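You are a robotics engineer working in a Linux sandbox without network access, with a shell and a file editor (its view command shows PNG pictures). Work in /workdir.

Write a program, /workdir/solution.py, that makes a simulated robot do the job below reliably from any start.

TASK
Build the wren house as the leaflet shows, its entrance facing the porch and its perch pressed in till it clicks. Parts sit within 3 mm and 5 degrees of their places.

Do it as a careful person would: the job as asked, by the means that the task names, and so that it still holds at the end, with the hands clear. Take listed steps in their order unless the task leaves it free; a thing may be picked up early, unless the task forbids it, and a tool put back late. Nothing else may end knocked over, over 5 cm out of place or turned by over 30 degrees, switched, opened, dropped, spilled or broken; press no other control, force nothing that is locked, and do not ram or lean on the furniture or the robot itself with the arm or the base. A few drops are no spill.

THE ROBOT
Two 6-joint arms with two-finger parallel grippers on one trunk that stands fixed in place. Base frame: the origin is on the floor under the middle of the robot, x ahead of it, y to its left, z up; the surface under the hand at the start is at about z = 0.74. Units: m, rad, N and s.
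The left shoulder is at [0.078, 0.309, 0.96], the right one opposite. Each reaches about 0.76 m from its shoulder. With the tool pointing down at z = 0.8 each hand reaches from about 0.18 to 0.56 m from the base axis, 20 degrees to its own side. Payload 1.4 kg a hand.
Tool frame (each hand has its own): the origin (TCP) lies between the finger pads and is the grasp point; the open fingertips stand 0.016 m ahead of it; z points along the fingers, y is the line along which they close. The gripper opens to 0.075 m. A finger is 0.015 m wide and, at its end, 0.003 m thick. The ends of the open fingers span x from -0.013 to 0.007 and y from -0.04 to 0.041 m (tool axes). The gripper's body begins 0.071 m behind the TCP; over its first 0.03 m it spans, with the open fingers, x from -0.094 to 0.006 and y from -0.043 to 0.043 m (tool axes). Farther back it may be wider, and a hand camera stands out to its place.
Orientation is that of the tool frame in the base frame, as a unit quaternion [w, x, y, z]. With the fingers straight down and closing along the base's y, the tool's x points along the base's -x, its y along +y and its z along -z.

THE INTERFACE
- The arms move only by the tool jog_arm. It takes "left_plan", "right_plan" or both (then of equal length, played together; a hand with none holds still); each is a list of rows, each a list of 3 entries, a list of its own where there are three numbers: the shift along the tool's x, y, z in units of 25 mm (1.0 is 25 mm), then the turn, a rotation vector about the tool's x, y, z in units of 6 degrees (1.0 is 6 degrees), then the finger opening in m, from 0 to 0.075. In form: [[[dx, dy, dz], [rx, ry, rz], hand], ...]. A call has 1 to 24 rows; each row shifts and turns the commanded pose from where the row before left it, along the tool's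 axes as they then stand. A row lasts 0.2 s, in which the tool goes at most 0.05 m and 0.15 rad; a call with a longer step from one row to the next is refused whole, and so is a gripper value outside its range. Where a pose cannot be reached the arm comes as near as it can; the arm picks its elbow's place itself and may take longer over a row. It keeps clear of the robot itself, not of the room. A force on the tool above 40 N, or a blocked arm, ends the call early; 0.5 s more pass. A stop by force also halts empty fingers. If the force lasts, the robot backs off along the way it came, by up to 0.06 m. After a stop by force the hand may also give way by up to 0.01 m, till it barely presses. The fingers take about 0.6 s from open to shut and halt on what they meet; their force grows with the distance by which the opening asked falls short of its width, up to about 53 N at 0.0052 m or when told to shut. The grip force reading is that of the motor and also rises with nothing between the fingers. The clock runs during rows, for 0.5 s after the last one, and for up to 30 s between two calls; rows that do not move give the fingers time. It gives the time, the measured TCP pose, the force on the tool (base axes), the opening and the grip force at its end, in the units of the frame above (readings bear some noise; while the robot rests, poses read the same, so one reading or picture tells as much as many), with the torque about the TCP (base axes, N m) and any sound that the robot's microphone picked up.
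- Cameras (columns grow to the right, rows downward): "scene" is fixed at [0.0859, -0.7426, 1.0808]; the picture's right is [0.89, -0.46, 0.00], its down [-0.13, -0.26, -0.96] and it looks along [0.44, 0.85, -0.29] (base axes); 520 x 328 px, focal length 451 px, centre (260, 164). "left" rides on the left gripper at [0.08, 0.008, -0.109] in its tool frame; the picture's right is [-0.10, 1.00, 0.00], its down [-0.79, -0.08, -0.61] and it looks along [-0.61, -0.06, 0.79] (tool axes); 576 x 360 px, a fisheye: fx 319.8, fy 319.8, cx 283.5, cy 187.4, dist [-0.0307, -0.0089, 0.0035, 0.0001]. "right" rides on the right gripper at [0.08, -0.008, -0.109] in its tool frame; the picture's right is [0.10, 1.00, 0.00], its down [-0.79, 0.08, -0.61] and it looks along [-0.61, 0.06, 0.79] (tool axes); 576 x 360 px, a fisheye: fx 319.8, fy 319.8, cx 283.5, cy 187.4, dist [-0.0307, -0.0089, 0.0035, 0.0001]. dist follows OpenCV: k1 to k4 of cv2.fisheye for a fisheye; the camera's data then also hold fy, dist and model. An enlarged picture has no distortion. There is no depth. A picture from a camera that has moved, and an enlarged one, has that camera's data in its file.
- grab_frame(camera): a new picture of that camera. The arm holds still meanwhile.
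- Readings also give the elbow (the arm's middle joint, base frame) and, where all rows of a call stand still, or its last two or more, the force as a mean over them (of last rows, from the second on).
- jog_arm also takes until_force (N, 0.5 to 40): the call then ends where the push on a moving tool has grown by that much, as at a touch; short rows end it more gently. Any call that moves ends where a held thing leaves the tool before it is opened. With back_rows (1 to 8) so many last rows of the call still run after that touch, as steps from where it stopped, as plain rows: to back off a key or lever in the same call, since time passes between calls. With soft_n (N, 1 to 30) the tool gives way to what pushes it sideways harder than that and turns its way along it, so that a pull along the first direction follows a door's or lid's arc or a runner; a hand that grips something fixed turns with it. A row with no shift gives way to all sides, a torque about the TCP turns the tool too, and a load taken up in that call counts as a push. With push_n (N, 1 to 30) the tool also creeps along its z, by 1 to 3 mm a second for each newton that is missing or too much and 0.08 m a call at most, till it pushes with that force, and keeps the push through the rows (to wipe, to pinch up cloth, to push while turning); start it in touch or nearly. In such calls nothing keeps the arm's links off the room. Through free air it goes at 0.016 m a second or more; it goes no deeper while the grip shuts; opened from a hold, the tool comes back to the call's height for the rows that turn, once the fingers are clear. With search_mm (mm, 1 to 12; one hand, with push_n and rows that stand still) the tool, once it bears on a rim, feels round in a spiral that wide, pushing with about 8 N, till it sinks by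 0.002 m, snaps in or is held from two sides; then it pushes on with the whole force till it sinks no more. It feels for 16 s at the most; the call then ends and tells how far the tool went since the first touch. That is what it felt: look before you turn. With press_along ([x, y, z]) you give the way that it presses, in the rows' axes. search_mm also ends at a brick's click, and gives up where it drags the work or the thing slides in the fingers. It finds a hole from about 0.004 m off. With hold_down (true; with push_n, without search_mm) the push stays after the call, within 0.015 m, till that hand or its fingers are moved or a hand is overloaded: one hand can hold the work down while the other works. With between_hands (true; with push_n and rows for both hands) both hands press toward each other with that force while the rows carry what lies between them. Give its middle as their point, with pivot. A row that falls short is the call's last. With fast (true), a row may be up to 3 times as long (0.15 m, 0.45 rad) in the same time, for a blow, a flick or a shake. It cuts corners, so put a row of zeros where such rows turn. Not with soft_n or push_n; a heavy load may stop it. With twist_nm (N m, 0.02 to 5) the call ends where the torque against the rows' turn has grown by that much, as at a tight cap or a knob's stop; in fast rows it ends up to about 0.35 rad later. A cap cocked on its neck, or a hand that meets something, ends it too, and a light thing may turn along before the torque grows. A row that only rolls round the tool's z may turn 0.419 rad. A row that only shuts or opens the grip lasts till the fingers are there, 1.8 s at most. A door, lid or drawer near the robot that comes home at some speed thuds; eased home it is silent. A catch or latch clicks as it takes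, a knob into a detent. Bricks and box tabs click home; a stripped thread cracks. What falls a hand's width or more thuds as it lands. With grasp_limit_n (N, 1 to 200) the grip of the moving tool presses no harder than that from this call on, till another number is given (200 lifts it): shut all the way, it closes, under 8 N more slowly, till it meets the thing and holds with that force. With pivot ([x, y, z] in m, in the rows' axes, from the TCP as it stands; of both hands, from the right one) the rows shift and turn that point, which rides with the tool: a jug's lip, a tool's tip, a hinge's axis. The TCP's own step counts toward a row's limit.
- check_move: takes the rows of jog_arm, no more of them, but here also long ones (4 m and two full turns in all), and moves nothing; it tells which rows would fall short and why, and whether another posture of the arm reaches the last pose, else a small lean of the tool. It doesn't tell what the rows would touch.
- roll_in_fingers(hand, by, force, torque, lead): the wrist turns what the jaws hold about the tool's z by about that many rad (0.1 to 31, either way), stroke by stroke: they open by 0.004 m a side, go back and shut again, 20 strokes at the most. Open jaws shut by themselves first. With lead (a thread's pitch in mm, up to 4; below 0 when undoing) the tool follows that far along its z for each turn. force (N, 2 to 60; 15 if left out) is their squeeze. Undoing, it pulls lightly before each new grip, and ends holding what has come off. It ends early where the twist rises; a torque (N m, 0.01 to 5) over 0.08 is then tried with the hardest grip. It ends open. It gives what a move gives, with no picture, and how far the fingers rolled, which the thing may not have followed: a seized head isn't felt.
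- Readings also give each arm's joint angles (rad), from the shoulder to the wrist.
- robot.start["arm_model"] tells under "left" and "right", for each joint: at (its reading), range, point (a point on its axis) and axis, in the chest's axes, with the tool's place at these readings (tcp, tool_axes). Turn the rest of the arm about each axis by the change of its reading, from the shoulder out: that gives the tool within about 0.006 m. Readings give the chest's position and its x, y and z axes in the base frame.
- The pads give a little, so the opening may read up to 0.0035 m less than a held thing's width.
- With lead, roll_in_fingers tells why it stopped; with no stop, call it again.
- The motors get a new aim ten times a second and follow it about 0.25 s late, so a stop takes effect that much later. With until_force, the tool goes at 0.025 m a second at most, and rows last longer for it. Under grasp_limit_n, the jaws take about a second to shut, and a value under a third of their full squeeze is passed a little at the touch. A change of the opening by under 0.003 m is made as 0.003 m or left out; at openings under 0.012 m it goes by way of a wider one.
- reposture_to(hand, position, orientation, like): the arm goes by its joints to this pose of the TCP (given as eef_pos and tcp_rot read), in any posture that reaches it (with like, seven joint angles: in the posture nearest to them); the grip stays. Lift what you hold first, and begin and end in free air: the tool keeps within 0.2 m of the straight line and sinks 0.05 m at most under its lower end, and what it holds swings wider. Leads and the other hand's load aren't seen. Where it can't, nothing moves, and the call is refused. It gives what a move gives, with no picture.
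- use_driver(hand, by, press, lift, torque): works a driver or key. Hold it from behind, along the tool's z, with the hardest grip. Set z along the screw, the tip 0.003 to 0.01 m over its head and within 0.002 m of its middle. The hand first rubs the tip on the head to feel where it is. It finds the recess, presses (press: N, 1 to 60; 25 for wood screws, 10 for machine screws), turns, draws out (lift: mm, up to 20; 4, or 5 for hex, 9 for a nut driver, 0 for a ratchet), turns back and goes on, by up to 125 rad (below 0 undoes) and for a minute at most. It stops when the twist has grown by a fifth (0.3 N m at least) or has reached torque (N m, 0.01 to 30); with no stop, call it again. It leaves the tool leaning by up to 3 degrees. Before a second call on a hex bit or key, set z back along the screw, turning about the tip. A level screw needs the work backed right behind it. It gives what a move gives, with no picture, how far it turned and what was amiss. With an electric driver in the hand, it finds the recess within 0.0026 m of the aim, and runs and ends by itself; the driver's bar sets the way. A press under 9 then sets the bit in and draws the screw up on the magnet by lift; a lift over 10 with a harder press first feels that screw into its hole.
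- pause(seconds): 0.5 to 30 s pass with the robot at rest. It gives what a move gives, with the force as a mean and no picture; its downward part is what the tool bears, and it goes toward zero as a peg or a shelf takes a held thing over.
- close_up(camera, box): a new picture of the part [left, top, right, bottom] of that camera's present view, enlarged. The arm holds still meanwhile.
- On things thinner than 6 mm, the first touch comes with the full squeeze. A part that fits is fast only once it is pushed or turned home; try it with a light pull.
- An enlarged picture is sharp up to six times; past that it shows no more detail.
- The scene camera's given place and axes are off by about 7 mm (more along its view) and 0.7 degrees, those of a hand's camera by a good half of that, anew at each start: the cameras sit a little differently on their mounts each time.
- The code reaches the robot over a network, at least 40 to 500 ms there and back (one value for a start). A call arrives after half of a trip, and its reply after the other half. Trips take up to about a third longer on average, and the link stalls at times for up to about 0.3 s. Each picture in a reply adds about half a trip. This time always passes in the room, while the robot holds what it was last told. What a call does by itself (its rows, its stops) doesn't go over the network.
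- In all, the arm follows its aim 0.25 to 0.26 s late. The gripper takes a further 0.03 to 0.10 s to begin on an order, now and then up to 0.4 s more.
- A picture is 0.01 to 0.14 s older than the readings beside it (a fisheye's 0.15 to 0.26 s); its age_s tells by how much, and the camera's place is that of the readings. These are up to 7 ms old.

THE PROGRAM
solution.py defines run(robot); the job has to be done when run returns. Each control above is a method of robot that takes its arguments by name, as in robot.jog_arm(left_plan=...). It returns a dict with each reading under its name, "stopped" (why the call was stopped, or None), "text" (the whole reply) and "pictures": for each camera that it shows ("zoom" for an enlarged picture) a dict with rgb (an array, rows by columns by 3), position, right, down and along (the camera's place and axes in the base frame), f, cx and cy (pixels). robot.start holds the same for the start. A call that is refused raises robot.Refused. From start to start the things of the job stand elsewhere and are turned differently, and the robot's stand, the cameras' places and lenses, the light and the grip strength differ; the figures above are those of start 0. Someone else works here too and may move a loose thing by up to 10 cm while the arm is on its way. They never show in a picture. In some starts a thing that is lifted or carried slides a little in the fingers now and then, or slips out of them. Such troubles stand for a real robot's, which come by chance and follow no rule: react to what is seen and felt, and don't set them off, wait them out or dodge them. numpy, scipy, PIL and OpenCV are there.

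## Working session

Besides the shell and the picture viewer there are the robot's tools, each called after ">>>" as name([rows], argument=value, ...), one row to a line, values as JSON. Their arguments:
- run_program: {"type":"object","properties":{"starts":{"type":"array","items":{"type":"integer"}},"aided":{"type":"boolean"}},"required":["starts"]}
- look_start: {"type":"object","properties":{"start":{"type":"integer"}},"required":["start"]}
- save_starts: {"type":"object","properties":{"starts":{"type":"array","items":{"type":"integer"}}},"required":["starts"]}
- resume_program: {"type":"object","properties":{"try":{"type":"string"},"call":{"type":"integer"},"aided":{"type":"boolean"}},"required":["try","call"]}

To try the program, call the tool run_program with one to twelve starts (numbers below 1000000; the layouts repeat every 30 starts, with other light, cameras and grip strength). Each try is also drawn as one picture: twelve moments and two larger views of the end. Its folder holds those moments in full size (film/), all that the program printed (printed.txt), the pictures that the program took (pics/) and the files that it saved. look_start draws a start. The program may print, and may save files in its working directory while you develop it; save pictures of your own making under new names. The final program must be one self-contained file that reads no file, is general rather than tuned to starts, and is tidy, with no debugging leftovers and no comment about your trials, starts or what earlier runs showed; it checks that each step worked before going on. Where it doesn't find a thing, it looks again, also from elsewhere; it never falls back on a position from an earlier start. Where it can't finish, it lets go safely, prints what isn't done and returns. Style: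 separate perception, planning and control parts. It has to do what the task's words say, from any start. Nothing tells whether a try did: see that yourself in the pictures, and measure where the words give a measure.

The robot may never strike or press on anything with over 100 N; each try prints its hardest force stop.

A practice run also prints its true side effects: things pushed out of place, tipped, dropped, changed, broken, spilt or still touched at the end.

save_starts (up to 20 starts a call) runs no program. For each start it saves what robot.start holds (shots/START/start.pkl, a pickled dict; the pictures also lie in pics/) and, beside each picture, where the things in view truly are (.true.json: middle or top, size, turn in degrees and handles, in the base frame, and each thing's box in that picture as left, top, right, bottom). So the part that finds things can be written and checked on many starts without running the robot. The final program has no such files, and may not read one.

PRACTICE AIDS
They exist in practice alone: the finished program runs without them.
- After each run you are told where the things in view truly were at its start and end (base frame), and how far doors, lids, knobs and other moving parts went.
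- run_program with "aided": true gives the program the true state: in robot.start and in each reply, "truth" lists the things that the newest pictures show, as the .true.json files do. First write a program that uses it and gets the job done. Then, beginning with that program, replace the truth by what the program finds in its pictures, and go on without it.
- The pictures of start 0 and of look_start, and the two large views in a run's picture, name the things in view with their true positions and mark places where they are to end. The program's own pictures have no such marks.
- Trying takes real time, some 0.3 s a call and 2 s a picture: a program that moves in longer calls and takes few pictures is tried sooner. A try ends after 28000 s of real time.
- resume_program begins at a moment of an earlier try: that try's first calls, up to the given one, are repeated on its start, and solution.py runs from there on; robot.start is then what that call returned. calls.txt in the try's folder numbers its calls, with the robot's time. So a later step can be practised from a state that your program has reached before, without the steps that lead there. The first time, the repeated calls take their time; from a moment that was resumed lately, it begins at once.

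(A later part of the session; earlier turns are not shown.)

```bash
cd /workdir/src; cat f_plan.py
```

```text
from d_scene import *

# ======================================================================================================================
# Planning: sites, grips and routes
# ======================================================================================================================

HOVER = 16.0
DETOUR, FAILURE = 4.0, 3.0
LIFT = shift(z=22)
PARKING = {"left": shift(245, 410, 1005) @ DOWN, "right": shift(245, -410, 1005) @ DOWN}
NEAR_SITES = np.array([SAME, shift(7, 7) @ turn("z", 3), shift(-7, 7) @ turn("z", -3), shift(y=-9)])
HAND_MARKS = np.array([(0, 0, 16), (80, 0, -110), (-90, 45, -80), (-90, -45, -80)]) * MM


class Setback(Exception):
    """A step cannot be planned, or did not work out."""


class Grip:
    """A hand, its tool's pose in the frame of the thing that it takes, the width held and the opening before."""

    def __init__(self, hand, shape, turned, index):
        grips = GRIPS[shape]
        self.hand, self.tool = hand, LIKE_TURNS[shape][turned] @ grips.tools[index]
        self.width, self.opening = grips.widths[index], grips.openings[index]


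class Fitting:
    """A held part and its seat, given in the floor's frame. Lengths along its way count in mm from the first touch."""

    def __init__(self, scene, part, seat):
        self.scene, self.part, self.seat = scene, part, seat
        way, self.guided, leads = WAYS[part.shape]
        self.way, self.leads = np.array(way), np.array(leads) * MM

    def tool(self, out, aside=SAME):
        """The tool's pose with the part so far out, and so displaced in the floor's frame."""
        return (self.scene.where(self.scene.house) @ aside @ self.seat @ drawn_out(self.part.shape, self.guided + out)
                @ inv(self.part.local))

    def offsets(self, aside=SAME):
        """How far the leading points are from where they are to end."""
        return apply(inv(self.scene.where(self.scene.house) @ aside @ self.seat) @ self.scene.where(self.part), self.leads) - self.leads

    def miss(self, aside=SAME):
        return np.linalg.norm(np.cross(self.offsets(aside), self.way), axis=1).max()

    def depth(self):
        return self.guided + (self.offsets() @ self.way).min() / MM

    def dithers(self):
        """Displacements across the way for one try after another."""
        u, v = (np.roll(self.way, k) @ self.seat[:3, :3].T for k in (1, 2))
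        return [SAME, SAME] + [shift(*w) for w in (u + v, -u - v, u - v, v - u, 2.2 * u, -2.2 * u, 2.2 * v, -2.2 * v)]


def travel(A, B):
    """How far the hand's farthest point moves between tool poses."""
    return np.linalg.norm(apply(A, HAND_MARKS) - apply(B, HAND_MARKS), axis=-1).max(-1)


def cheapest(costs):
    """The indices of the finite costs, the cheapest first."""
    order = np.argsort(costs, axis=None)[:np.isfinite(costs).sum()]
    return zip(*np.unravel_index(order, costs.shape))


def shortest_way(nodes, weights, free):
    """The shortest chain from nodes[0] to nodes[1] whose links are all free, or None. Links are tested as needed."""
    lengths, passed = np.linalg.norm((nodes[:, None] - nodes) * weights, axis=2) + 0.04, set()
    for _ in range(500):
        before, chain = dijkstra(lengths, indices=1, return_predecessors=True)[1], [0]
        if before[0] < 0:
            break
        while chain[-1] != 1:
            chain.append(before[chain[-1]])
        for link in zip(chain, chain[1:]):
            if link not in passed and not free(*nodes[list(link)]):
                lengths[link] = lengths[link[::-1]] = np.inf
                break
            passed.add(link)
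        else:
            return nodes[chain]
    return None


def flat_poses(rows, height):
    """Level poses at a height in mm, from rows of x, y and heading."""
    rows = np.atleast_2d(rows)
    T = np.tile(shift(z=height), (len(rows), 1, 1))
    T[:, :3, :3], T[:, :2, 3] = spin(2, rows[:, 2]), rows[:, :2]
    return T


def place_poses(shape, places):
    """In the floor's frame, each way for a part to sit in these places, and its pose when it hovers before them."""
    seats = np.array([place @ like for place in places for like in LIKE_TURNS[shape]])
    return seats, ASIDE.get(shape, SAME) @ seats @ drawn_out(shape, WAYS[shape][1] + HOVER)


def let_go(widths):
    """The opening that lets go of a thing of that width."""
    return np.minimum(widths + 14 * MM, 0.075)


class Hunt:
    """Spots on the bench, weighted by how likely it is that a missing thing is there."""

    def __init__(self, scene, thing):
        self.scene, self.thing = scene, thing
        grid = np.mgrid[0.2:0.68:0.03, -0.54:0.57:0.03].reshape(2, -1).T
        self.spots = np.array([(x, y, (scene.support((x, y, 0)) + 8) * MM) for x, y in grid])
        self.nearness = 1 / (1 + (cdist(grid, grid) / 0.05) ** 2) ** 2
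        last = next((near.local[:2, 3] for near in (thing, scene.tray) if near.local is not None), grid.mean(0))
        self.weights = 1 / (1 + (np.linalg.norm(grid - last, axis=1) / 0.08) ** 2) ** 2

    def next_spot(self):
        best = np.argmax(self.nearness @ self.weights)
        self.weights *= 1 - 0.5 * self.nearness[best]
        return self.spots[best]

    def searched(self, view):
        near = np.linalg.norm(self.spots - view.camera[:3, 3], axis=1) < 0.42
        self.weights[near & view.shows(self.spots, self.scene.blinds(view.hand, self.thing))] *= 0.25


class Planner:
    """Plans from what the scene holds. Costs grow near the joints' ends and near the shunned tool poses, at which
    work has failed; they are infinite for what cannot be done."""

    ROUTE_ROOM = 0.016

    def __init__(self, scene):
        self.scene, self.random = scene, np.random.default_rng(0)
        self.shunned = {hand: [] for hand in HANDS}

    # ---- reach and room

    def strain(self, hand, *stages):
        margin = np.min([self.scene.margin(hand, tools) for tools in stages], axis=0)
        return np.where(margin > 3, 4 / np.maximum(margin, 3), np.inf)

    def spheres(self, hand, tools, gaps):
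        links, radii = self.scene.arms[hand].spheres(self.scene.posture(hand, tools)[0])
        return np.concatenate([links[:, 2:], hand_centres(tools, gaps)], axis=1), np.r_[radii[2:], HAND_RADII]

    def room(self, hand, tools, gaps, bodies, load=None, other=None):
        """The least distance of an arm and its load from the bodies, the furniture and the other arm's spheres."""
        bodies = bodies + FURNITURE
        centres, radii = self.spheres(hand, tools, gaps)
        least = clearance(centres, radii, bodies)
        if load is not None:
            carried = tools @ load.local
            skin = apply(carried, load.shape.skin)
            small = np.vstack([apply(T, shape.skin) for shape, T in bodies if shape not in (TRAY, LEAFLET)])
            least = np.min([least, clearance(skin, 0, bodies), clearance(apply(inv(carried), small), 0, [(load.shape, SAME)])], axis=0)
            centres, radii = np.concatenate([centres, skin], axis=1), np.r_[radii, np.zeros(skin.shape[1])]
        if other is not None:
            points, sizes = other
            near = ((centres.min(1) < points.max(0) + 0.12) & (centres.max(1) > points.min(0) - 0.12)).all(1)
            for row in np.flatnonzero(near):
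                least[row] = min(least[row], (cdist(centres[row], points) - radii[:, None] - sizes).min())
        return least

    def other_arm(self, hand, tool=None):
        """The spheres of the arm that is not this hand's, as it stands or with its tool at that pose."""
        other = OTHER[hand]
        centres, radii = self.spheres(other, (self.scene.tool(other) if tool is None else tool)[None], self.scene.gap[other])
        return centres[0], radii

    def rate(self, hand, tools, hovers, gaps, bodies, other=None):
        """The costs of working at these tool poses, coming from those, with the fingers so far open."""
        costs = self.strain(hand, tools, hovers)
        rows = np.isfinite(costs)
        gaps = np.broadcast_to(gaps, costs.shape)[rows]
        room = np.minimum(*(self.room(hand, T[rows], gaps, bodies, other=other) for T in (shift(z=1.5) @ tools, hovers)))
        costs[rows] += np.where(room > 0, 1 - np.minimum(room / 0.006, 1), np.inf)
        for tool in self.shunned[hand]:
            costs += FAILURE * np.maximum(1 - travel(tools, tool) / 0.06, 0)
        return costs

    # ---- ways for an arm

    def route(self, hand, goal):
        """Joint readings between which an arm can go straight, from where it is to a pose of its tool."""
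        scene, load = self.scene, self.scene.load(hand)
        if scene.margin(hand, goal) < 1:
            raise Setback("the pose is out of reach")
        bodies, other = scene.bodies(load), self.other_arm(hand)
        ends = np.array([scene.q[hand], scene.angles(hand, goal)])
        end_tools = scene.tool(hand, ends)
        end_room = self.room(hand, end_tools, scene.gap[hand], bodies, load, other)

        def clear(q):
            tools = scene.tool(hand, q)
            need = (end_room - 0.0015 + 0.12 * travel(tools[:, None], end_tools)).min(1)
            return self.room(hand, tools, scene.gap[hand], bodies, load, other) >= np.minimum(need, self.ROUTE_ROOM)

        def free(a, b):
            way = travel(*(scene.tool(hand, np.linspace(a, b, 9))[k] for k in (slice(8), slice(1, 9)))).sum()
            q = np.linspace(a, b, 3 + int(way / 0.01))
            return clear(q[::4]).all() and clear(q).all()

        if free(*ends):
            return ends
        line = scene.tool(hand, np.linspace(*ends, 5))
        for spread in (0.04, 0.08, 0.14):
            scatter = self.random.normal(size=(400, 6)) * spread * [1, 1, 1, 3, 3, 5] + [0, 0, spread, 0, 0, 0]
            tools = [shift(z=z) @ T for z in (30, 60, 100, 150) for T in line]
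            tools += [pose(rot(x[3:]) @ T[:3, :3], T[:3, 3] + x[:3]) for x, T in zip(scatter, self.random.choice(line, 400))]
            q = scene.angles(hand, np.array(tools)[scene.margin(hand, np.array(tools)) > 3])
            way = shortest_way(np.vstack([ends, q[clear(q)][:70]]), [0.4, 0.35, 0.3, 0.2, 0.2, 0.1], free)
            if way is not None:
                return way
        raise Setback("there is no free route")

    def way_out(self, hand, tool, gap, ways=None, load=None, other=None):
        """The end of the best short straight way from a tool pose in a tight spot into the open, and the room there."""
        bodies, lengths = self.scene.bodies(load), np.arange(0, 81, 4) * MM
        if ways is None:
            up, level = np.array([0, 0, 1.0]), np.cross(tool[:3, 1], (0, 0, 1))
            ways = [up, -tool[:3, 2], unit(up - tool[:3, 2]), unit(up + 2 * level), unit(up - 2 * level)]
        options = []
        for k, way in enumerate(ways):
            tools = np.array([pose(None, np.multiply(way, length)) @ tool for length in lengths])
            room = self.room(hand, tools, gap, bodies, load, other)
            good = (self.scene.margin(hand, tools) > 2) & ((room > min(room[0] - 0.001, 0)) | (load is not None))
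            if load is None:
                room = np.minimum(room, self.room(hand, tools, 0.0, bodies))
            count = 1 + np.logical_and.accumulate(good[1:]).sum()
            options += zip((room - 0.03 * lengths - 0.0007 * k)[:count], tools, room)
        return max(options, key=lambda option: option[0])[1:]

    def way_off(self, thing):
        """The direction in which to take a thing away: out of a socket that it is in, else up."""
        T = self.scene.where(thing)
        for socket in self.scene.sockets(thing):
            if np.linalg.norm((T - socket)[:3, 3]) < 0.025 and T[:3, :3] @ WAYS[thing.shape][0] @ socket[:3, :3] @ WAYS[thing.shape][0] > 0.9:
                return -socket[:3, :3] @ WAYS[thing.shape][0]
        return np.array([0, 0, 1.0])

    def viewpoints(self, hand, point):
        """Tool poses at which a hand's camera has a point before it, from different sides, the handiest first."""
        scene, load = self.scene, self.scene.load(hand)
        aims = np.array([pose(None, -apply(scene.mounts[hand], distance * unit((aside, -0.28, 1))))
                         for distance in (0.28, 0.35, 0.43) for aside in (-0.35, 0, 0.35)])
        tools = np.concatenate([pose(None, point) @ turn("z", heading) @ DOWN @ turn("y", tilt) @ aims
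                                for heading in range(0, 360, 20) for tilt in (-30, -15, 0, 15)])
        eyes = (tools @ scene.mounts[hand])[:, :3, 3] - point
        costs = self.strain(hand, tools) + travel(tools, scene.tool(hand)) + 3 * np.linalg.norm(eyes, axis=1)
        rows, (centres, radii) = np.isfinite(costs), self.other_arm(hand)
        room = self.room(hand, tools[rows], scene.gap[hand], scene.bodies(load), load, (centres, radii + 0.02))
        costs[rows] += np.where(room > self.ROUTE_ROOM + 0.002, 0, np.inf)
        chosen, sides = [], unit(eyes)
        for k, in cheapest(costs):
            if (sides[chosen] @ sides[k] < np.cos(np.radians(14))).all():
                chosen.append(k)
        return tools[chosen]

    def witnesses(self, hand, part):
        """Poses from which a free hand's camera tells how a part stands to the house, the most telling first."""
        scene, (way, _, leads) = self.scene, WAYS[part.shape]
        leads, across = np.array(leads) * MM, np.eye(3) - np.outer(way, way)
        known = np.linalg.inv(doubt(2, 1.5)) + 0.3 * scene.promise(OTHER[hand], scene.tool(OTHER[hand]), part)

        def scatter(tool):
            covariance = np.linalg.inv(known + scene.promise(hand, tool, part))
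            slopes = [across @ carry_over(pose(None, lead))[:3] for lead in leads]
            return np.sqrt(max(np.trace(J @ covariance @ J.T) for J in slopes))

        tools = self.viewpoints(hand, apply(scene.where(part), leads.mean(0)))[:30]
        return tools[np.argsort([scatter(tool) * (1 + 0.01 * k) for k, tool in enumerate(tools)])]

    # ---- taking and placing

    def picking(self, hand, shape, T, bodies):
        """For each like turn and grip, the cost of taking a part that lies at T."""
        grips = GRIPS[shape]
        tools = T @ LIKE_TURNS[shape][:, None] @ grips.tools
        return self.rate(hand, tools, LIFT @ tools, grips.openings, bodies) + grips.costs

    def placing(self, hand, part, places, tools, widths):
        """For each seat in these places and each of these grips, the cost of putting a part in."""
        house, (seats, hovers) = self.scene.where(self.scene.house), place_poses(part.shape, places)
        return self.rate(hand, house @ seats[:, None] @ tools, house @ hovers[:, None] @ tools, let_go(widths),
                         self.scene.bodies(part))

    def place_costs(self, part, place):
        """For each hand and grip, the cost of putting a part into a place."""
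        grips = GRIPS[part.shape]
        return np.array([self.placing(hand, part, [place], grips.tools, grips.widths).min(0) for hand in HANDS])

    def seat(self, part, place):
        """The best seat in a place for a part as it is held, in the floor's frame, or None."""
        costs = self.placing(part.on, part, [place], inv(part.local)[None], self.scene.gap[part.on])
        return place_poses(part.shape, [place])[0][np.argmin(costs)] if costs.min() < 3 * FAILURE else None

    def errand(self, shape):
        """The loose part of that shape to take next, its place, and a grip: one that can put it in, if there is
        one, else one that can lay it down for such a grip. None if there is neither."""
        scene, grips, places = self.scene, GRIPS[shape], self.scene.free_places(shape)
        loose = [part for part in scene.parts if part.shape is shape and part.on is not scene.house and not part.missing]
        takes = [np.array([self.picking(hand, shape, scene.where(part), scene.bodies(part)) for hand in HANDS]) for part in loose]
        puts = [self.place_costs(loose[0], place) for place in places]
        table = np.array([[min((take + put[:, None]).min(), take.min() + put.min() + DETOUR, 99) for put in puts] for take in takes])
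        order = min(permutations(range(len(places)), len(loose)), key=lambda order: table[range(len(loose)), order].sum())
        k = np.argmin(table[range(len(loose)), order])
        part, place, take, put = loose[k], places[order[k]], takes[k], puts[order[k]]
        for direct, costs in ((True, take + put[:, None]), (False, take)):
            for arm, turned, index in list(cheapest(costs))[:25]:
                grip = Grip(HANDS[arm], shape, turned, index)
                if (self.way_out(grip.hand, scene.where(part) @ grip.tool, grip.opening)[1] > 0.005
                        and (direct or self.stopover(part, put, grip.hand, grips.tools[index], grip.width) is not None)):
                    return part, place, grip
        return None

    def open_spots(self, shape, rest, margin, bodies, step, degrees):
        """Poses in which a shape would lie, as rest does, on the bench or the tray with a margin all round."""
        scene = self.scene
        corners = np.vstack([apply(scene.where(thing), np.vstack(thing.shape.corners)) for thing in (scene.rack, scene.tray)])
        lo, hi = corners.min(0), corners.max(0)
        grid = np.mgrid[lo[0]:hi[0]:step, lo[1]:hi[1]:step, 0:6.28:np.radians(degrees)].reshape(3, -1).T
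        spots = flat_poses(grid, 0) @ rest
        spots[:, 2, 3] += [(BENCH if shape is FLOOR else scene.support(p)) * MM for p in spots[:, :3, 3]]
        edges = ConvexHull(corners[:, :2]).equations
        skin = apply(spots, shape.skin[::2])
        inside = (skin[..., :2] @ edges[:, :2].T + edges[:, 2]).max((1, 2)) < (0.03 if shape is FLOOR else -margin)
        spots, skin = spots[inside], skin[inside]
        if shape is not FLOOR:
            rim = clearance(skin, 0, [body for body in bodies if body[0] is BORDER], margin) >= margin / 2
            spots, skin, bodies = spots[rim], skin[rim], [body for body in bodies if body[0] not in (TRAY, BORDER)]
        return spots[clearance(skin, 0, bodies, margin) >= margin]

    def stopover(self, part, put, hand, tool, width):
        """Where a part that a hand holds so is best laid down to be taken anew, given its place_costs; or None."""
        shape, grips, bodies = part.shape, GRIPS[part.shape], self.scene.bodies(part)
        rest, likes = RESTS[shape][0], LIKE_TURNS[shape]
        spots = self.open_spots(shape, rest, 0.025, bodies, 0.035, 30)

        def depths(tools, gaps):
            """For each like turn and each grip, how far the hand would reach below the surface."""
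            centres = hand_centres((rest @ likes[:, None] @ tools).reshape(-1, 4, 4), np.tile(gaps, len(likes)))
            return (HAND_RADII - centres[..., 2]).max(1).reshape(len(likes), -1)

        def strains(arm, tools, fit):
            tools, costs = spots[:, None] @ (likes[:, None] @ tools)[fit], np.full((len(spots),) + fit.shape, np.inf)
            costs[:, fit] = self.strain(arm, tools, LIFT @ tools)
            return costs

        put, depth, fit = dict(zip(HANDS, put)), depths(tool[None], [let_go(width)]), depths(grips.tools, grips.openings) < 0.001
        onward = np.min([(strains(arm, grips.tools, fit) + grips.costs + put[arm]).min((1, 2)) for arm in HANDS], axis=0)
        onward += 2 * np.linalg.norm(spots[:, :3, 3] - self.scene.where(part)[:3, 3], axis=1)
        costs = strains(hand, tool[None], depth < 0.005) + 200 * np.maximum(depth, 0) + onward[:, None, None]
        for k, turned, _ in list(cheapest(costs))[:30]:
            T = pose(None, (0, 0, max(depth[turned, 0], 0))) @ spots[k] @ likes[turned]
            if (np.isfinite(self.rate(hand, (T @ tool)[None], (LIFT @ T @ tool)[None], let_go(width), bodies)).all()
                    and any(np.isfinite(self.picking(arm, shape, spots[k], bodies) + put[arm]).any() for arm in HANDS)):
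                return T
        return None

    def backing_costs(self, hand, house, bodies, other=None):
        tools, hovers = (house @ shift(y=back) @ BACKINGS for back in (5, 25))
        return self.rate(OTHER[hand], tools, hovers, 0.0, bodies, other) + 1 + BACKINGS[:, 1, 2]

    def backing(self, hand, tool):
        """In the floor's frame, the best pose for the other hand to back the house while this one is at tool."""
        costs = self.backing_costs(hand, self.scene.where(self.scene.house), self.scene.bodies(), self.other_arm(OTHER[hand], tool))
        if not np.isfinite(costs).any():
            raise Setback("the other hand cannot back the house")
        return BACKINGS[np.argmin(costs)]

    # ---- the house's site

    def steps_left(self):
        """For each shape with loose parts, and each of its free places: the tool poses, in the floor's frame, that put
        a part in and hover before that; the openings after; for each hand and part the costs of getting those grips."""
        scene, steps = self.scene, {}
        for shape in PLACES:
            grips, later = GRIPS[shape], LEAFLET_ORDER[LEAFLET_ORDER.index(shape):]
            loose = [part for part in scene.parts if part.shape is shape and part.on is not scene.house]
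            gone = [part for part in scene.parts if part.shape not in later]
            takes = np.array([[np.zeros(len(grips.costs)) if part.missing else
                               self.picking(hand, shape, scene.where(part), scene.bodies(part, scene.house, *gone)).min(0)
                               for part in loose] for hand in HANDS])
            for place in scene.free_places(shape):
                tools, hovers = ((T[:, None] @ grips.tools).reshape(-1, 4, 4) for T in place_poses(shape, [place]))
                index = np.arange(len(tools)) % len(grips.tools)
                built = [body for body in finished_house(*later[later.count(shape):]) if body[1] is not place]
                keep = clearance(hand_centres(tools, let_go(grips.widths[index])), HAND_RADII, built) > 0.001
                keep &= (hand_centres(tools, 0.0)[..., 2] - HAND_RADII).min(1) > -0.018
                getting = np.minimum(takes, DETOUR * (3 if shape in BOARDS else 1) + grips.costs)
                steps.setdefault(shape, []).append((tools[keep], hovers[keep], let_go(grips.widths[index[keep]]), getting[..., index[keep]]))
        return steps

    def site_costs(self, sites, steps, thorough):
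        """For each pose of the floor, the cost of these steps; unless thorough, with no regard to what is in the way."""
        scene, total = self.scene, np.zeros(len(sites))
        bodies = scene.bodies(scene.house, *scene.parts)
        for shape, places in steps.items():
            table = []
            for tools, hovers, gaps, getting in places:
                tools, hovers, row = sites[:, None] @ tools, sites[:, None] @ hovers, []
                for hand, gets in zip(HANDS, getting):
                    put = self.rate(hand, tools, hovers, gaps, bodies) if thorough else self.strain(hand, tools, hovers)
                    if shape is PERCH and thorough:
                        put += self.backing_costs(hand, sites[:, None], bodies).min(1, keepdims=True)
                    row.append((put + gets[:, None]).min(2))
                table.append(np.min(row, axis=0))
            total += np.min([sum(costs[k] for costs, k in zip(table, order)) for order in permutations(range(len(table)))], axis=0)
        return total

    def sites(self):
        """Poses for the floor from which the house can be built, even if it ends a little off them, the best first.
        None stands for staying put."""
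        scene, steps = self.scene, self.steps_left()
        now, bodies = scene.where(scene.house), scene.bodies(scene.house)
        sites = self.open_spots(FLOOR, RESTS[FLOOR][0], 0.018, bodies, 0.025, 15)
        sites = np.concatenate([now[None], sites[clearance(apply(sites, (0, 0, 0.1))[:, :1], 0.12, FURNITURE[:1]) > 0]])
        moves = np.array([0] + [0.6 + apart(now, site)[0] / 400 + apart(now, site)[1] / 300 for site in sites[1:]])
        bounds, costs = self.site_costs(sites, steps, False) + moves, np.full(len(sites), np.inf)
        order = [k for k, in cheapest(bounds)]
        for first in range(0, len(order), 20):
            rows = order[first:first + 20]
            if bounds[rows[0]] > np.sort(costs)[min(2, len(costs) - 1)]:
                break
            near = self.site_costs((sites[rows] @ NEAR_SITES[:, None]).reshape(-1, 4, 4), steps, True).reshape(-1, len(rows))
            costs[rows] = np.minimum(near, near[0] + 6).mean(0) + moves[rows]
        return [sites[k] if k else None for k, in cheapest(costs)]

    def can_build(self):
        """Whether the steps that are left can be done with the house where it is."""
        return np.isfinite(self.site_costs(self.scene.where(self.scene.house)[None], self.steps_left(), True)[0])

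    def slide(self, site):
        """A grip on the floor, and poses along which it slides the floor toward a site: all the way, if one can."""
        scene = self.scene
        now, bodies, grips = scene.where(scene.house), scene.bodies(scene.house), GRIPS[FLOOR]
        start, change = np.r_[now[:2, 3], np.arctan2(now[1, 0], now[0, 0])], rotvec(inv(now) @ site)[2]
        ends = np.array([start, np.r_[site[:2, 3], start[2] + change]])

        def room(rows):
            return clearance(apply(flat_poses(rows, BENCH + 18), FLOOR.skin), 0, bodies)

        def steps(a, b):
            return np.linspace(a, b, 2 + int(np.linalg.norm((b - a) * [1, 1, 0.12]) / 0.008))

        def free(a, b):
            rows = steps(a, b)
            return (room(rows) >= np.minimum(0.01, room(start) - 0.001 + 0.1 * np.linalg.norm((rows - start) * [1, 1, 0.1], axis=1))).all()

        rows = start + self.random.random((300, 1)) * (ends[1] - start) + self.random.normal(size=(300, 3)) * [0.03, 0.04, 0.3]
        way = shortest_way(np.vstack([ends, rows[room(rows) > 0.012][:60]]), [1, 1, 0.1], free)
        if way is None:
            raise Setback("there is no free way for the floor")
        path = flat_poses(np.vstack([steps(a, b)[1:] for a, b in zip(way, way[1:])]), BENCH + 18)
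        options = []
        for hand in HANDS:
            standing = [body for body in scene.bodies() if body[0] is not FLOOR]
            take = self.picking(hand, FLOOR, now, standing)[0]
            tools = path[:, None] @ grips.tools
            along = np.maximum.accumulate(self.rate(hand, tools, LIFT @ tools, grips.openings, bodies))
            for index in np.flatnonzero(np.isfinite(take + along[0])):
                count = np.isfinite(along[:, index]).sum()
                options.append((-count, take[index] + along[count - 1, index], hand, index))
        if not options:
            raise Setback("no hand can take the floor")
        count, _, hand, index = min(options)
        return Grip(hand, FLOOR, 0, index), path[:-count]
```

```bash
cd /workdir/src; cat h_job.py; cat build.py
```

```text
from g_control import *

# ======================================================================================================================
# The job
# ======================================================================================================================


def overview(x, y, z, heading):
    return shift(x, y, z) @ turn("z", heading) @ DOWN


OVERVIEWS = {"right": [overview(330, -40, 955, 42), overview(415, -220, 960, 10), overview(235, -240, 980, 0)],
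             "left": [overview(345, 130, 980, -28), overview(395, 340, 980, 0), overview(250, 340, 995, 0)]}
FINGERTIPS = np.array([(0, -15, 16), (0, 15, 16)]) * MM
SPIRAL = np.array([np.interp(k, (0, 36, 48), (0, 7.5 * MM, 0)) * rot((0, 0.65 * k, 0))[:, 0] for k in range(49)])


class Builder:
    """Builds the house step by step, and looks after each step whether it worked."""

    STEPS_PER_PART = 24

    def __init__(self, robot):
        self.control = Control(robot)
        self.scene = self.control.scene
        self.planner = Planner(self.scene)
        self.surveys, self.sited, self.place, self.grip, self.setback = 0, False, None, None, None

    # ---- moving

    def go(self, hand, tool):
        for _ in range(2):
            self.control.follow(hand, self.planner.route(hand, tool))
            if travel(self.scene.tool(hand), tool) < 0.03:
                return
        raise Setback(f"the {hand} arm falls short of its goal")

    def go_to_any(self, hand, tools):
        """Takes a hand to the first of these poses that it gets to; tells whether there was one."""
        for tool in tools:
            try:
                route = self.planner.route(hand, tool)
            except Setback:
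                continue
            self.control.follow(hand, route)
            return True
        return False

    def park(self, hand):
        if travel(self.scene.tool(hand), PARKING[hand]) > 0.08:
            self.go(hand, PARKING[hand])

    def withdraw(self, hand, ways=None):
        """Takes a hand, and what it holds, straight out of a tight spot."""
        scene, planner, load = self.scene, self.planner, self.scene.load(hand)
        ways = ways if load is None else [planner.way_off(load)]
        tool = planner.way_out(hand, scene.tool(hand), scene.gap[hand], ways, load, planner.other_arm(hand))[0]
        if travel(tool, scene.tool(hand)) > 0.001:
            self.control.move(hand, tool)

    @contextmanager
    def working_at(self, hand, tool):
        """A setback in this block makes the planner shun the tool pose."""
        try:
            yield
        except Setback:
            self.planner.shunned[hand].append(tool)
            raise

    # ---- looking

    def views(self, hand, *things):
        """A whole picture of a hand's camera, or an enlarged one where that holds all of the things."""
        points = np.vstack([apply(self.scene.where(thing), thing.shape.skin) for thing in things])
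        return [self.control.look(hand, self.control.box_round(hand, points))]

    def require(self, thing, seen):
        if not seen:
            if not thing.held:
                self.scene.lose(thing)
            raise Setback(f"the {thing.shape.name} is not seen where it should be")

    def see(self, hand, thing, twins=False):
        """Measures a thing that should be in view."""
        root = self.scene.root(thing)
        self.require(root, self.scene.sight(self.views(hand, root, thing), thing, twins))

    def see_at_house(self, part, hands):
        """Measures the house and a part at it with the cameras of these hands. Gives those of the two that were seen."""
        scene, seen = self.scene, set()
        if part.held:
            scene.loosen_load(part.on, 0.5)
        for hand in hands:
            views = self.views(hand, scene.house, part)
            if scene.sight(views, scene.house):
                seen.add(scene.house)
            if part.shape is PERCH:
                views = self.views(hand, part)
                scene.loosen_house(0.5)
                scene.sight(views, scene.house)
            if scene.sight(views, part):
                seen.add(part)
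        return seen

    def watch(self, hand, part):
        """Brings a free hand's camera to bear on a part at the house; tells whether it could."""
        self.control.fingers(hand, OPEN)
        return self.go_to_any(hand, self.planner.witnesses(hand, part)[:3])

    def survey(self):
        """Looks over the bench with both hands, each time from somewhat other poses, and finds the things."""
        views, aside = [], shift(*np.minimum(self.surveys, 1) * self.planner.random.uniform(-25, 25, 3))
        self.surveys += 1
        for hand, tools in OVERVIEWS.items():
            self.park(OTHER[hand])
            self.control.fingers(hand, OPEN)
            measured = self.surveys > 1
            for tool in tools:
                if self.go_to_any(hand, [aside @ tool, tool]):
                    views.append(self.control.look(hand))
                    measured = measured or self.scene.find_fingers(self.control.look(hand, FINGER_BOX))
        self.scene.take_stock(views)

    def spot(self, hand, hunt):
        """Searches a new picture for a missing thing, and tells whether an enlarged one bears a find out."""
        scene, thing, view = self.scene, hunt.thing, self.control.look(hand)
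        for other in (scene.house, scene.rack, scene.tray):
            scene.sight([view], other)
        last = thing.local
        if scene.search([view], thing, RESTS[thing.shape], scene.sockets(thing)):
            if scene.sight(self.views(hand, thing), thing, True):
                return True
            thing.local, thing.missing = last, True
        hunt.searched(view)
        return False

    def find(self, thing):
        """Searches for a thing, again and again where it is likeliest to be."""
        scene, hunt = self.scene, Hunt(self.scene, thing)
        free = [hand for hand in HANDS if scene.load(hand) is None]
        for count in range(14):
            spot = hunt.next_spot()
            hands = sorted(free, key=lambda hand: np.linalg.norm(scene.tool(hand)[:3, 3] - spot))
            if count == 0 and self.spot(hands[0], hunt):
                return
            for hand in hands:
                self.park(OTHER[hand])
                tools = self.planner.viewpoints(hand, spot)[:4]
                if self.go_to_any(hand, np.roll(tools, -count, axis=0)):
                    self.control.fingers(hand, OPEN)
                    if self.spot(hand, hunt):
                        return
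                    break
        raise Setback(f"the {thing.shape.name} is not to be found")

    # ---- taking and letting go

    def take(self, thing, grip):
        """Shuts the fingers on a thing."""
        scene, control, hand = self.scene, self.control, grip.hand

        def miss():
            return np.abs(apply(scene.tool(hand), FINGERTIPS) - apply(scene.where(thing) @ grip.tool, FINGERTIPS)).max()

        self.park(OTHER[hand])
        planned = scene.where(thing) @ grip.tool
        hover = self.planner.way_out(hand, planned, grip.opening)[0]
        with self.working_at(hand, planned):
            control.fingers(hand, min(scene.gap[hand], grip.opening))
            self.go(hand, hover)
            control.fingers(hand, grip.opening)
            self.see(hand, thing, twins=True)
            tool = scene.where(thing) @ grip.tool
            if travel(planned, tool) > 0.025 or np.linalg.norm((tool - planned)[:3, 3]) > 0.012:
                return
            hover = tool @ inv(planned) @ hover
            control.move(hand, hover, pose(tool[:3, :3], tool[:3, 3] + 0.005 * unit((hover - tool)[:3, 3])), step=0.01)
            self.see(hand, thing)
            if travel(scene.where(thing) @ grip.tool, tool) > 0.015:
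                raise Setback(f"the {thing.shape.name} has been moved")
            control.settle(hand, scene.where(thing) @ grip.tool, miss, 0.001)
            control.fingers(hand, SHUT)
            if not -0.0035 < scene.gap[hand] - grip.width < 0.002:
                control.fingers(hand, grip.opening)
                control.move(hand, hover)
                raise Setback(f"the fingers missed the {thing.shape.name}")
        scene.grasp(thing, hand, grip.tool)
        self.grip = grip

    def release(self, thing, opening=None):
        scene, hand = self.scene, thing.on
        scene.put(thing, None, scene.where(thing), doubt(2, 2))
        self.control.fingers(hand, opening or let_go(scene.gap[hand]))

    def lay_down(self, part, put):
        """Lays a part where it can be taken with a better grip, given the costs of putting it in with each."""
        scene, hand = self.scene, part.on
        self.park(OTHER[hand])
        scene.loosen_load(hand, 1.2)
        scene.sight(self.views(hand, part), part)
        for grip in [inv(part.local), self.grip.tool] + [inv(slip @ part.local) for slip in SLIPS[:4]]:
            T = self.planner.stopover(part, put, hand, grip, scene.gap[hand])
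            if T is not None:
                break
        else:
            raise Setback(f"the {part.shape.name} can be laid down nowhere")
        lowest = [apply(resting, part.shape.skin)[:, 2].min() for resting in (T, T @ grip @ part.local)]
        tool = pose(None, (0, 0, max(lowest[0] - lowest[1], 0))) @ T @ grip
        with self.working_at(hand, tool):
            self.go(hand, LIFT @ tool)
            views = [self.control.look(hand)]
            for thing in (scene.tray, scene.house):
                scene.sight(views, thing)
            self.control.move(hand, shift(z=6) @ tool)
            self.control.move(hand, shift(z=-1.5) @ tool, step=0.002)
        self.release(part)
        scene.put(part, None, scene.resting_pose(part, T), doubt(3, 3))
        self.withdraw(hand)
        self.see(hand, part)

    # ---- the steps

    def lay_floor(self):
        """Slides the floor to where the hands can build on it, unless it is there."""
        scene, house = self.scene, self.scene.house
        for site in self.planner.sites()[:12]:
            if site is None:
                break
            try:
                grip, path = self.planner.slide(site)
            except Setback:
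                continue
            self.take(house, grip)
            if house.held:
                self.control.move(grip.hand, *(shift(z=0.5) @ path @ inv(house.local))[::-3][::-1], step=0.02)
                self.release(house, grip.opening)
                self.withdraw(grip.hand, [(0, 0, 1)])
                self.see(grip.hand, house)
                self.sited = max(apart(scene.where(house), site)) < 10 and self.planner.can_build()
            return
        self.sited = True

    def fetch(self, shape):
        errand = self.planner.errand(shape)
        if errand is None:
            self.sited = self.planner.can_build()
            for part in self.scene.parts:
                if part.shape is shape and part.on is None:
                    self.scene.lose(part)
            raise Setback(f"no grip on the {shape.name} leads to its place")
        part, self.place, grip = errand
        self.take(part, grip)
        self.withdraw(grip.hand)

    def deliver(self, part):
        """Puts a held part into its place, or lays it down if its grip does not allow that."""
        scene, control, hand, shape = self.scene, self.control, part.on, part.shape
        seat = self.planner.seat(part, self.place)
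        if seat is None:
            return self.lay_down(part, self.planner.place_costs(part, self.place))
        fitting, aside = Fitting(scene, part, seat), ASIDE.get(shape, SAME)
        self.park(OTHER[hand])
        with self.working_at(hand, fitting.tool(-fitting.guided)):
            self.go(hand, fitting.tool(HOVER, aside))
            scene.loosen_load(hand, 1.5, 0.2)
            seen = self.see_at_house(part, [hand])
            if travel(scene.tool(hand), fitting.tool(HOVER, aside)) > 0.03:
                return
            hands = [OTHER[hand], hand] if self.watch(OTHER[hand], part) else [hand]
            seen |= self.see_at_house(part, hands)
            for thing in (scene.house, part):
                self.require(thing, thing in seen)
            if travel(scene.tool(hand), fitting.tool(HOVER, aside)) > 0.03:
                return
            control.move(hand, fitting.tool(10, aside), fitting.tool(5, twist(twist_of(aside) / 4)))
            (self.press if shape is PERCH else self.insert)(fitting, hands)
        self.release(part)
        if shape is not PERCH:
            self.withdraw(hand)
            self.check(part, seat, hands)
        scene.attach(part, seat)

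    def aim(self, fitting, hands, dither):
        """Brings a part's leading points just before their holes."""
        hand = fitting.part.on
        self.see_at_house(fitting.part, hands)
        if travel(self.scene.tool(hand), fitting.tool(5)) > 0.025:
            raise Setback(f"the {fitting.part.shape.name} has slid in the fingers")
        self.control.settle(hand, fitting.tool(2, dither), lambda: fitting.miss(dither), 0.0007)

    def insert(self, fitting, hands):
        """Lowers a part from just before its place into it."""
        shape, hand = fitting.part.shape, fitting.part.on
        for dither in fitting.dithers():
            self.aim(fitting, hands, dither)
            self.control.move(hand, fitting.tool(-fitting.guided - 2, dither), step=0.003, until_force=10)
            self.scene.loosen_house(3 if shape is PANEL else 1)
            if fitting.depth() > fitting.guided - 2.5:
                return
            self.control.move(hand, fitting.tool(5))
            self.scene.loosen_load(hand, 1.2, 0.2)
        raise Setback(f"the {shape.name} does not go in")

    def press(self, fitting, hands):
        """Backs the house with the free hand, finds the hole with the perch's tip, and presses it in till it clicks."""
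        scene, control, perch = self.scene, self.control, fitting.part
        hand, backer = perch.on, OTHER[perch.on]
        self.see_at_house(perch, hands)
        backing = self.planner.backing(hand, fitting.tool(-fitting.guided))
        control.fingers(backer, SHUT)
        self.go(backer, scene.where(scene.house) @ shift(y=25) @ backing)
        control.clicked = False
        for dither in fitting.dithers():
            scene.sight([control.look(backer)], scene.house)
            control.move(backer, scene.where(scene.house) @ shift(y=3) @ backing)
            control.move(backer, scene.where(scene.house) @ backing, step=0.002)
            scene.loosen_house(1)
            self.aim(fitting, [hand], dither)
            control.move(hand, fitting.tool(-1, dither), step=0.002)
            self.push(perch, (1.5, 7), SPIRAL)
            if fitting.depth() > 2:
                self.push(perch, (13, 18, 23, 27))
            if control.clicked:
                return
            control.move(hand, fitting.tool(6), step=0.003)
            scene.loosen_house(3)
        raise Setback("the perch does not click")

    def push(self, perch, forces, stirring=None):
        """Squeezes the house between the perch and the other hand with one force after another till it clicks, under
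        the first of them stirring the perch through these offsets in the floor's frame; then eases off and looks."""
        scene, hand, axes = self.scene, perch.on, self.scene.where(self.scene.house)[:3, :3]
        squeeze = Squeeze(self.control, {hand: (perch.local[:3, 3], axes[:, 1]), OTHER[hand]: (FINGERTIPS.mean(0), -axes[:, 1])})
        for newtons in forces:
            if not self.control.clicked:
                squeeze.to(newtons)
            if stirring is not None and newtons == forces[0]:
                squeeze.stir(hand, stirring @ axes.T)
        squeeze.ease()
        scene.loosen_house(3)
        scene.loosen_load(hand, 0.7)
        self.see_at_house(perch, [hand])

    def check(self, part, seat, hands):
        """Looks whether a part that was let go sits in its place."""
        scene = self.scene
        scene.put(part, None, scene.where(scene.house) @ seat, doubt(2, 2))
        seen = self.see_at_house(part, hands)
        for hand in HANDS:
            if part not in seen and self.watch(hand, part):
                seen = self.see_at_house(part, [hand])
        self.require(part, part in seen)
        mm, degrees = min((apart(scene.where(scene.house) @ seat @ like, scene.where(part)) for like in LIKE_TURNS[part.shape]), key=sum)
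        if mm > 2.7 or degrees > 4:
            raise Setback(f"the {part.shape.name} sits {mm:.1f} mm and {degrees:.1f} degrees off its place")

    # ---- the whole

    def left_to_do(self):
        left = list(LEAFLET_ORDER)
        for part in self.scene.parts:
            if part.on is self.scene.house:
                left.remove(part.shape)
        return left

    def step(self):
        scene, shape = self.scene, self.left_to_do()[0]
        bases = [scene.house, scene.tray] + [scene.rack] * (shape in BOARDS)
        missing = [thing for thing in bases + [part for part in scene.parts if part.shape is shape] if thing.missing]
        held = [part for part in scene.parts if part.held]
        if any(thing.local is None for thing in (scene.house, scene.rack, scene.tray)):
            self.survey()
        elif missing:
            self.find(missing[0])
        elif held:
            self.deliver(held[0])
        elif not self.sited:
            self.lay_floor()
        else:
            self.fetch(shape)

    def attempt(self, action, *arguments):
        """Does something; tells whether that went without a setback."""
        try:
            action(*arguments)
        except Setback as setback:
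            self.setback = setback
            return False
        return True

    def free_hands(self):
        """Takes both hands out of tight spots."""
        if self.scene.house.held:
            self.release(self.scene.house, self.grip.opening)
        for hand in HANDS:
            self.attempt(self.withdraw, hand)

    def add_part(self):
        """Takes steps till one more part is in its place; tells whether that came about."""
        count = len(self.left_to_do())
        for _ in range(self.STEPS_PER_PART):
            if not self.attempt(self.step):
                self.free_hands()
            if len(self.left_to_do()) < count:
                return True
        return False

    def finish(self):
        """Lays down what is still held and takes the hands away."""
        for part in self.scene.parts:
            if part.held:
                self.attempt(self.lay_down, part, np.zeros((len(HANDS), len(GRIPS[part.shape].costs))))
        self.free_hands()
        for hand in HANDS + HANDS:
            self.attempt(self.park, hand)

    def build(self):
        done = all(self.add_part() for _ in LEAFLET_ORDER)
        if not done:
            print(f"Not in place: {', '.join(shape.name for shape in self.left_to_do())}. Last setback: {self.setback}.")
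        self.finish()


def run(robot):
    Builder(robot).build()
"""Joins the modules into one file: python build.py OUT [dev]"""
import glob, re, sys
parts=[re.sub(r'^from [a-z]_\w+ import \*\n','',open(f).read(),flags=re.M).strip('\n') for f in sorted(glob.glob('/workdir/src/[a-z]_*.py'))]
text='\n\n\n'.join(parts)+'\n'
if 'dev' in sys.argv[2:]: text+='\n\nimport sys; sys.path.insert(0,"/workdir/dev"); import hooks; run = hooks.wrap(globals())\n'
open(sys.argv[1],'w').write(text); print(text.count('\n'),'lines')
```

```bash
cd /workdir/dev; cat hooks.py; cat rp.py; cat m.py; cat s.py; cat mkexp.sh resume_part.py; cat ed.py
```

```text
"""Development hooks: log calls, draw fits."""
import sys,time,pickle,traceback,cv2,numpy as np,os
def wrap(G):
    run0=G['run']; np.set_printoptions(precision=1,suppress=True,linewidth=220)
    def run(robot):
        out=sys.stdout; log=open('log.txt','w',buffering=1); sys.stdout=log; os.makedirs('v',exist_ok=True)
        S={'n':0,'b':None,'calls':0}; MM=1e-3
        def md(x): return np.r_[x[:3]*1e3,np.degrees(x[3:])]
        def nm(a):
            if isinstance(a,G['Thing']): return a.shape.name
            if isinstance(a,G['Shape']): return a.name
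            if isinstance(a,str): return a
            if isinstance(a,G['Grip']): return 'grip%s'%md(G['twist_of'](a.tool))
            return ''
        def trace(cls,name):
            f=getattr(cls,name,None)
            if f is None: return
            def g(self,*a,**k):
                S['b']=self; print('%6.1f #%d %s %s'%(self.control.reply['time'],S['calls'],name.upper(),' '.join(nm(x) for x in a)))
                if name in('fetch','deliver','lay_floor','find') and G.get('STOP_AT') and G['STOP_AT'](name,a): raise KeyboardInterrupt
                return f(self,*a,**k)
            setattr(cls,name,g)
        for n,f in list(vars(G['Builder']).items()):
            if callable(f) and n in('survey','find','take','release','lay_down','lay_floor','fetch','deliver','insert','press','push','check','watch','withdraw','finish'): trace(G['Builder'],n)
        depth=G['Fitting'].depth
        def _depth(self):
            d=depth(self); print('   => depth %.1f of %.0f offsets'%(d,self.guided),(self.offsets()*1e3).ravel()); return d
        G['Fitting'].depth=_depth
        attach=G['Scene'].attach
        def _attach(self,part,place):
            print('   => placed',part.shape.name,min((md(G['twist_of'](G['inv'](self.where(self.house)@place@l)@self.where(part))) for l in G['LIKE_TURNS'][part.shape]),key=lambda x:abs(x).sum())); attach(self,part,place)
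        G['Scene'].attach=_attach
        note=G['Control']._note
        def _note(self,r,steps):
            q0=dict(self.scene.q); note(self,r,steps); S['calls']+=1
            extra=[l for l in r['text'].split('\n') if not l.startswith(('left_','right_','time','chest','left joints','right joints'))]
            for h in G['HANDS']:
                if h in S.get('hands',()):
                    T=self.scene.tool(h); e=md(G['twist_of'](G['inv'](self.scene.tool(h,S['goal'][h]))@T))
                    print('       %s p%s lag%s F%s gap %.1f %s'%(h[0],T[:3,3]*1e3,e,np.array(r.get(h+'_mean force',r[h+'_force'])),self.scene.gap[h]*1e3,S.get('opt') or ''),(r['stopped'] or '')[:70],' / '.join(e for e in extra if not e.startswith('stopped')))
        G['Control']._note=_note
        jog=G['Control'].jog
        def _jog(self,commands,**k):
            S['hands']=list(commands); S['opt']='U' if k else ''
            if len(commands)>1: S['goal']={h:self.scene.q[h] for h in commands}
            return jog(self,commands,**k)
        G['Control'].jog=_jog
        play=G['Control']._play
        def _play(self,hand,path,**k):
            S['goal']={hand:np.array(path[-1])}
            return play(self,hand,path,**k)
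        G['Control']._play=_play
        weigh=G['Scene']._accept
        def _accept(self,hand,thing,fit):
            S['odd']=-1 if thing.missing else self._weigh(hand,thing,fit)[1]; return weigh(self,hand,thing,fit)
        G['Scene']._accept=_accept
        look=G['Control'].look
        def _look(self,hand,box=None):
            v=look(self,hand,box); v.cast=self.casts[hand]; v.gap=self.scene.gap[hand]; S['n']+=1; S['calls']+=1; v.n=S['n']; v.im=np.clip(v.rgb,0,255).astype(np.uint8).copy(); cv2.imwrite('v/%03d.jpg'%v.n,v.im[...,::-1]); return v
        G['Control'].look=_look
        def draw(f):
            for o in f.outlines:
                v=o.view; miss,w,_=o.match(f.pose,0); px=v.project(G['apply'](o.to_camera@f.pose,o.points))
                for p,m,ww,c in zip(px,miss,w,o.crease):
                    ok=abs(m)<1.3 and ww>0.03
                    if ok or not c: cv2.circle(v.im,tuple(np.round(np.clip(p,-9e3,9e3)*16).astype(int).tolist()),12,(0,255,0) if ok else (255,0,255),-1,cv2.LINE_AA,4)
                cv2.imwrite('v/%03d.jpg'%v.n,v.im[...,::-1])
        fit0=G['Scene']._fit
        def _fit(self,*a,**k):
            f=fit0(self,*a,**k); S.setdefault('fits',[]).append(f); return f
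        G['Scene']._fit=_fit
        def seen(name):
            f0=getattr(G['Scene'],name)
            def g(self,views,thing,*a,**k):
                root=self.root(thing); S['fits']=[]; h=views[0].hand; miss=root.missing
                if name=='sight' and miss: return None
                before=None if root.local is None else G['inv'](self.tool(h,views[0].q))@self.where(root)
                if os.path.exists('/workdir/dev/KEEP') and S['n']>10:
                    pickle.dump(dict(name=name,views=[{k:getattr(v,k) for k in('n','hand','q','cast','gap')} for v in views],state=dump(self),thing=self.things.index(thing)),open('v/%03d_%s_%d.pkl'%(views[0].n,name,self.things.index(thing)),'wb'))
                f=f0(self,views,thing,*a,**k); best=f or max(S['fits'],key=lambda f:f.merit,default=None)
                d='' if f is None or before is None else md(G['twist_of'](G['inv'](before)@G['inv'](self.tool(h,views[0].q))@self.where(root)))
                if best is not None and (f or name=='sight'): draw(best)
                if best is not None and (best.count>25 or f): print('         v%03d%s %s %s %s %.2f/%d'%(f.outlines[0].view.n if f else views[0].n,(f.outlines[0].view if f else views[0]).hand[0],name,root.shape.name,'ok' if f else 'FAIL',best.share,best.count),d,'s%.0f'%S.get('odd',0) if f else '')
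                return f
            setattr(G['Scene'],name,g)
        def dump(sc):
            return dict(errors=sc.errors,cov=sc.covariance,q=sc.q,gap=sc.gap,mounts=sc.mounts,things=[(t.on if not isinstance(t.on,G['Thing']) else sc.things.index(t.on),t.local,t.missing) for t in sc.things])
        for n in('sight','search','search_wide'): seen(n)
        ff=G['Scene'].find_fingers
        def find_fingers(self,v):
            m=self.mounts[v.hand]; r=ff(self,v); print('         v%03d fingers'%v.n,r,md(G['twist_of'](G['inv'](m)@self.mounts[v.hand]))); return r
        G['Scene'].find_fingers=find_fingers
        def say(*a,**k):
            print('!!',*a,**k); print(*a,file=out,**k)
        G['print']=say
        def attempt(self,action,*a):
            try: action(*a)
            except G['Setback'] as e: self.setback=e; say(e); return False
            return True
        G['Builder'].attempt=attempt
        pickle.dump(robot.start,open('start.pkl','wb'))
        t0=time.process_time()
        try: run0(robot)
        except KeyboardInterrupt: pass
        except Exception: traceback.print_exc(file=log); print(traceback.format_exc()[-300:],file=out)
        if S['b']:
            sc=S['b'].scene; pickle.dump(dump(sc),open('end.pkl','wb'))
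            print('errors',{h:np.degrees(sc.errors[h][:12]) for h in sc.errors},'cpu',time.process_time()-t0)
        sys.stdout=out
    return run
"""Replays saved views and scene states."""
from dbg import *
import json,os
from h_job import *
def folder(run): return glob.glob('/workdir/runs/'+run+'*')[0]
def picture(d,n):
    f=[f for f in sorted(glob.glob(d+'/pics/*.png'),key=lambda f:int(os.path.basename(f).split('_')[0])) if not os.path.basename(f).startswith('000')][n-1]
    p=json.load(open(f[:-4]+'.json')); p['rgb']=cv2.imread(f)[...,::-1].copy(); return p
def restore(d,st):
    start=pickle.load(open(d+'/start.pkl','rb'))
    sc=Scene({h:Kinematics(start,h) for h in HANDS},st['mounts'],{h:View(start['pictures'][h],(0,0),h,None,0.075) for h in HANDS}); sc.errors,sc.covariance,sc.q,sc.gap=st['errors'],st['cov'],st['q'],st['gap']
    for t,(on,local,missing) in zip(sc.things,st['things']): t.on=sc.things[on] if isinstance(on,int) else on; t.local=local; t.missing=missing
    return sc
def load(f):
    d=os.path.dirname(os.path.dirname(f)); D=pickle.load(open(f,'rb')); sc=restore(d,D['state']); start=pickle.load(open(d+'/start.pkl','rb')); views=[]
    for v in D['views']:
        pic=picture(d,v['n']); cast=v.get('cast')
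        if cast is None: cast=colour_cast([start['pictures'][v['hand']],pic])
        views.append(View(pic,cast,v['hand'],v['q'],v.get('gap',sc.gap[v['hand']])))
    return sc,views,sc.things[D['thing']],D
def state(run,n,k=None): return load(sorted(glob.glob(folder(run)+'/v/%03d_*%s.pkl'%(n,'' if k is None else '_%d'%k)))[0])
"""python m.py RUN_DIR_PREFIX cols n n n ...  -> /tmp/m.png"""
import sys,glob,cv2,numpy as np
from snaps import mont
d=glob.glob('/workdir/runs/'+sys.argv[1]+'*')[0]
ns=sys.argv[3:]
ims=[cv2.imread('%s/v/%03d.jpg'%(d,int(n)))[...,::-1] for n in ns]
ims=[cv2.resize(i,None,fx=min(1,480/i.shape[0]),fy=min(1,480/i.shape[0]),interpolation=cv2.INTER_AREA) for i in ims]
mont(ims,'/tmp/m.png',int(sys.argv[2]),1.0,ns)
"""python s.py RUN [level]: short digest of the logs of a run."""
import sys,glob,re
lv=int(sys.argv[2]) if len(sys.argv)>2 else 0
for d in sorted(glob.glob('/workdir/runs/'+sys.argv[1]+'*')):
    L=[re.sub(' +',' ',l.strip()).replace('[ ','[').replace(' ]',']').replace('-0.]','0]').replace('-0. ','0 ').replace('. ',' ') for l in open(d+'/log.txt')]
    out=[]; tries=0
    for l in L:
        if l.startswith('=> depth'):
            tries+=1
            if lv: out.append('\n  '+l)
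        elif l.startswith('=> placed'):
            v=[abs(float(x)) for x in l[l.index('[')+1:-1].split()]
            out.append(('\n  '+l) if lv else ' %s%s(%.1f,%.1f)'%(l.split()[2][:3],'' if tries==1 else 'x%d'%tries,max(v[:3]),max(v[3:]))); tries=0
        elif l.startswith('!!'): out.append('\n  '+last+' '+l+'\n  ')
        elif 'Error' in l: out.append('\n  '+l)
        elif 'LAY_DOWN' in l: out.append(' laydown')
        elif 'heard' in l and l[0]!='l' or 'heard' in l and 'snap' not in l: out.append(' <'+l[l.index('heard')+7:]+'>')
        elif lv>1 and l.startswith('v') and not 'rack' in l: out.append('\n    '+l)
        elif lv and re.search('INSERT|WATCH|CHECK|PRESS|TAKE',l): out.append('\n '+l[:40])
        if re.match(r'[\d.]+ #',l): last=' '.join(l.split()[:3])
    print(d.split('/')[-1],''.join(out).rstrip(),'|',last)
#!/bin/bash
# mkexp.sh EXPERIMENT_FILE : solution = sources + resume support + experiment + hooks
cd /workdir/src; python build.py /tmp/plain.py >/dev/null; python build.py /tmp/withdev.py dev >/dev/null
n=$(wc -l < /tmp/plain.py)
( cat /tmp/plain.py ../dev/resume_part.py $1; tail -n +$((n+1)) /tmp/withdev.py ) > ../solution.py


def restored(robot, run, n):
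    """Dev: a Builder with the state saved before view n of a run."""
    import glob, pickle
    d = glob.glob('/workdir/runs/' + run + '*')[0]
    D = pickle.load(open(sorted(glob.glob(d + '/v/%03d_*.pkl' % n))[0], 'rb')); st = D['state']
    now, first = robot.start, pickle.load(open(d + '/start.pkl', 'rb'))
    class Proxy:
        start = first
        def __getattr__(self, k): return getattr(robot, k)
    b = Builder(Proxy()); sc, c = b.scene, b.control
    sc.errors, sc.covariance, sc.q, sc.mounts = st['errors'], st['cov'], st['q'], st['mounts']
    for t, (on, local, missing) in zip(sc.things, st['things']):
        t.on = sc.things[on] if isinstance(on, int) else on; t.local = local; t.missing = missing
    for f in sorted(glob.glob(d + '/v/*.pkl'))[::-1]:
        for v in pickle.load(open(f, 'rb'))['views']: c.casts.setdefault(v['hand'], v['cast'])
        if len(c.casts) == 2: break
    for h in HANDS:
        c.first_pictures[h] = [None] * 4; c.drives[h] = Drive(sc.arms[h].inverse(read_pose(now, h))[0])
        c.openings[h] = SHUT if sc.load(h) or now[h + '_finger_gap'] < 0.002 else min(now[h + '_finger_gap'], OPEN)
    c._note(now, {}); b.surveys, b.sited = 1, True
    return b
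def edit(f,pairs):
    f='/workdir/src/'+f; s=open(f).read()
    for a,b in pairs:
        if isinstance(a,tuple):
            assert s.count(a[0])==1,(f,a[0],s.count(a[0]))
            i=s.index(a[0]); j=s.index(a[1],i) if a[1] else len(s); s=s[:i]+b+s[j:]
        else:
            assert s.count(a)==1,(f,a,s.count(a)); s=s.replace(a,b)
    open(f,'w').write(s)
```

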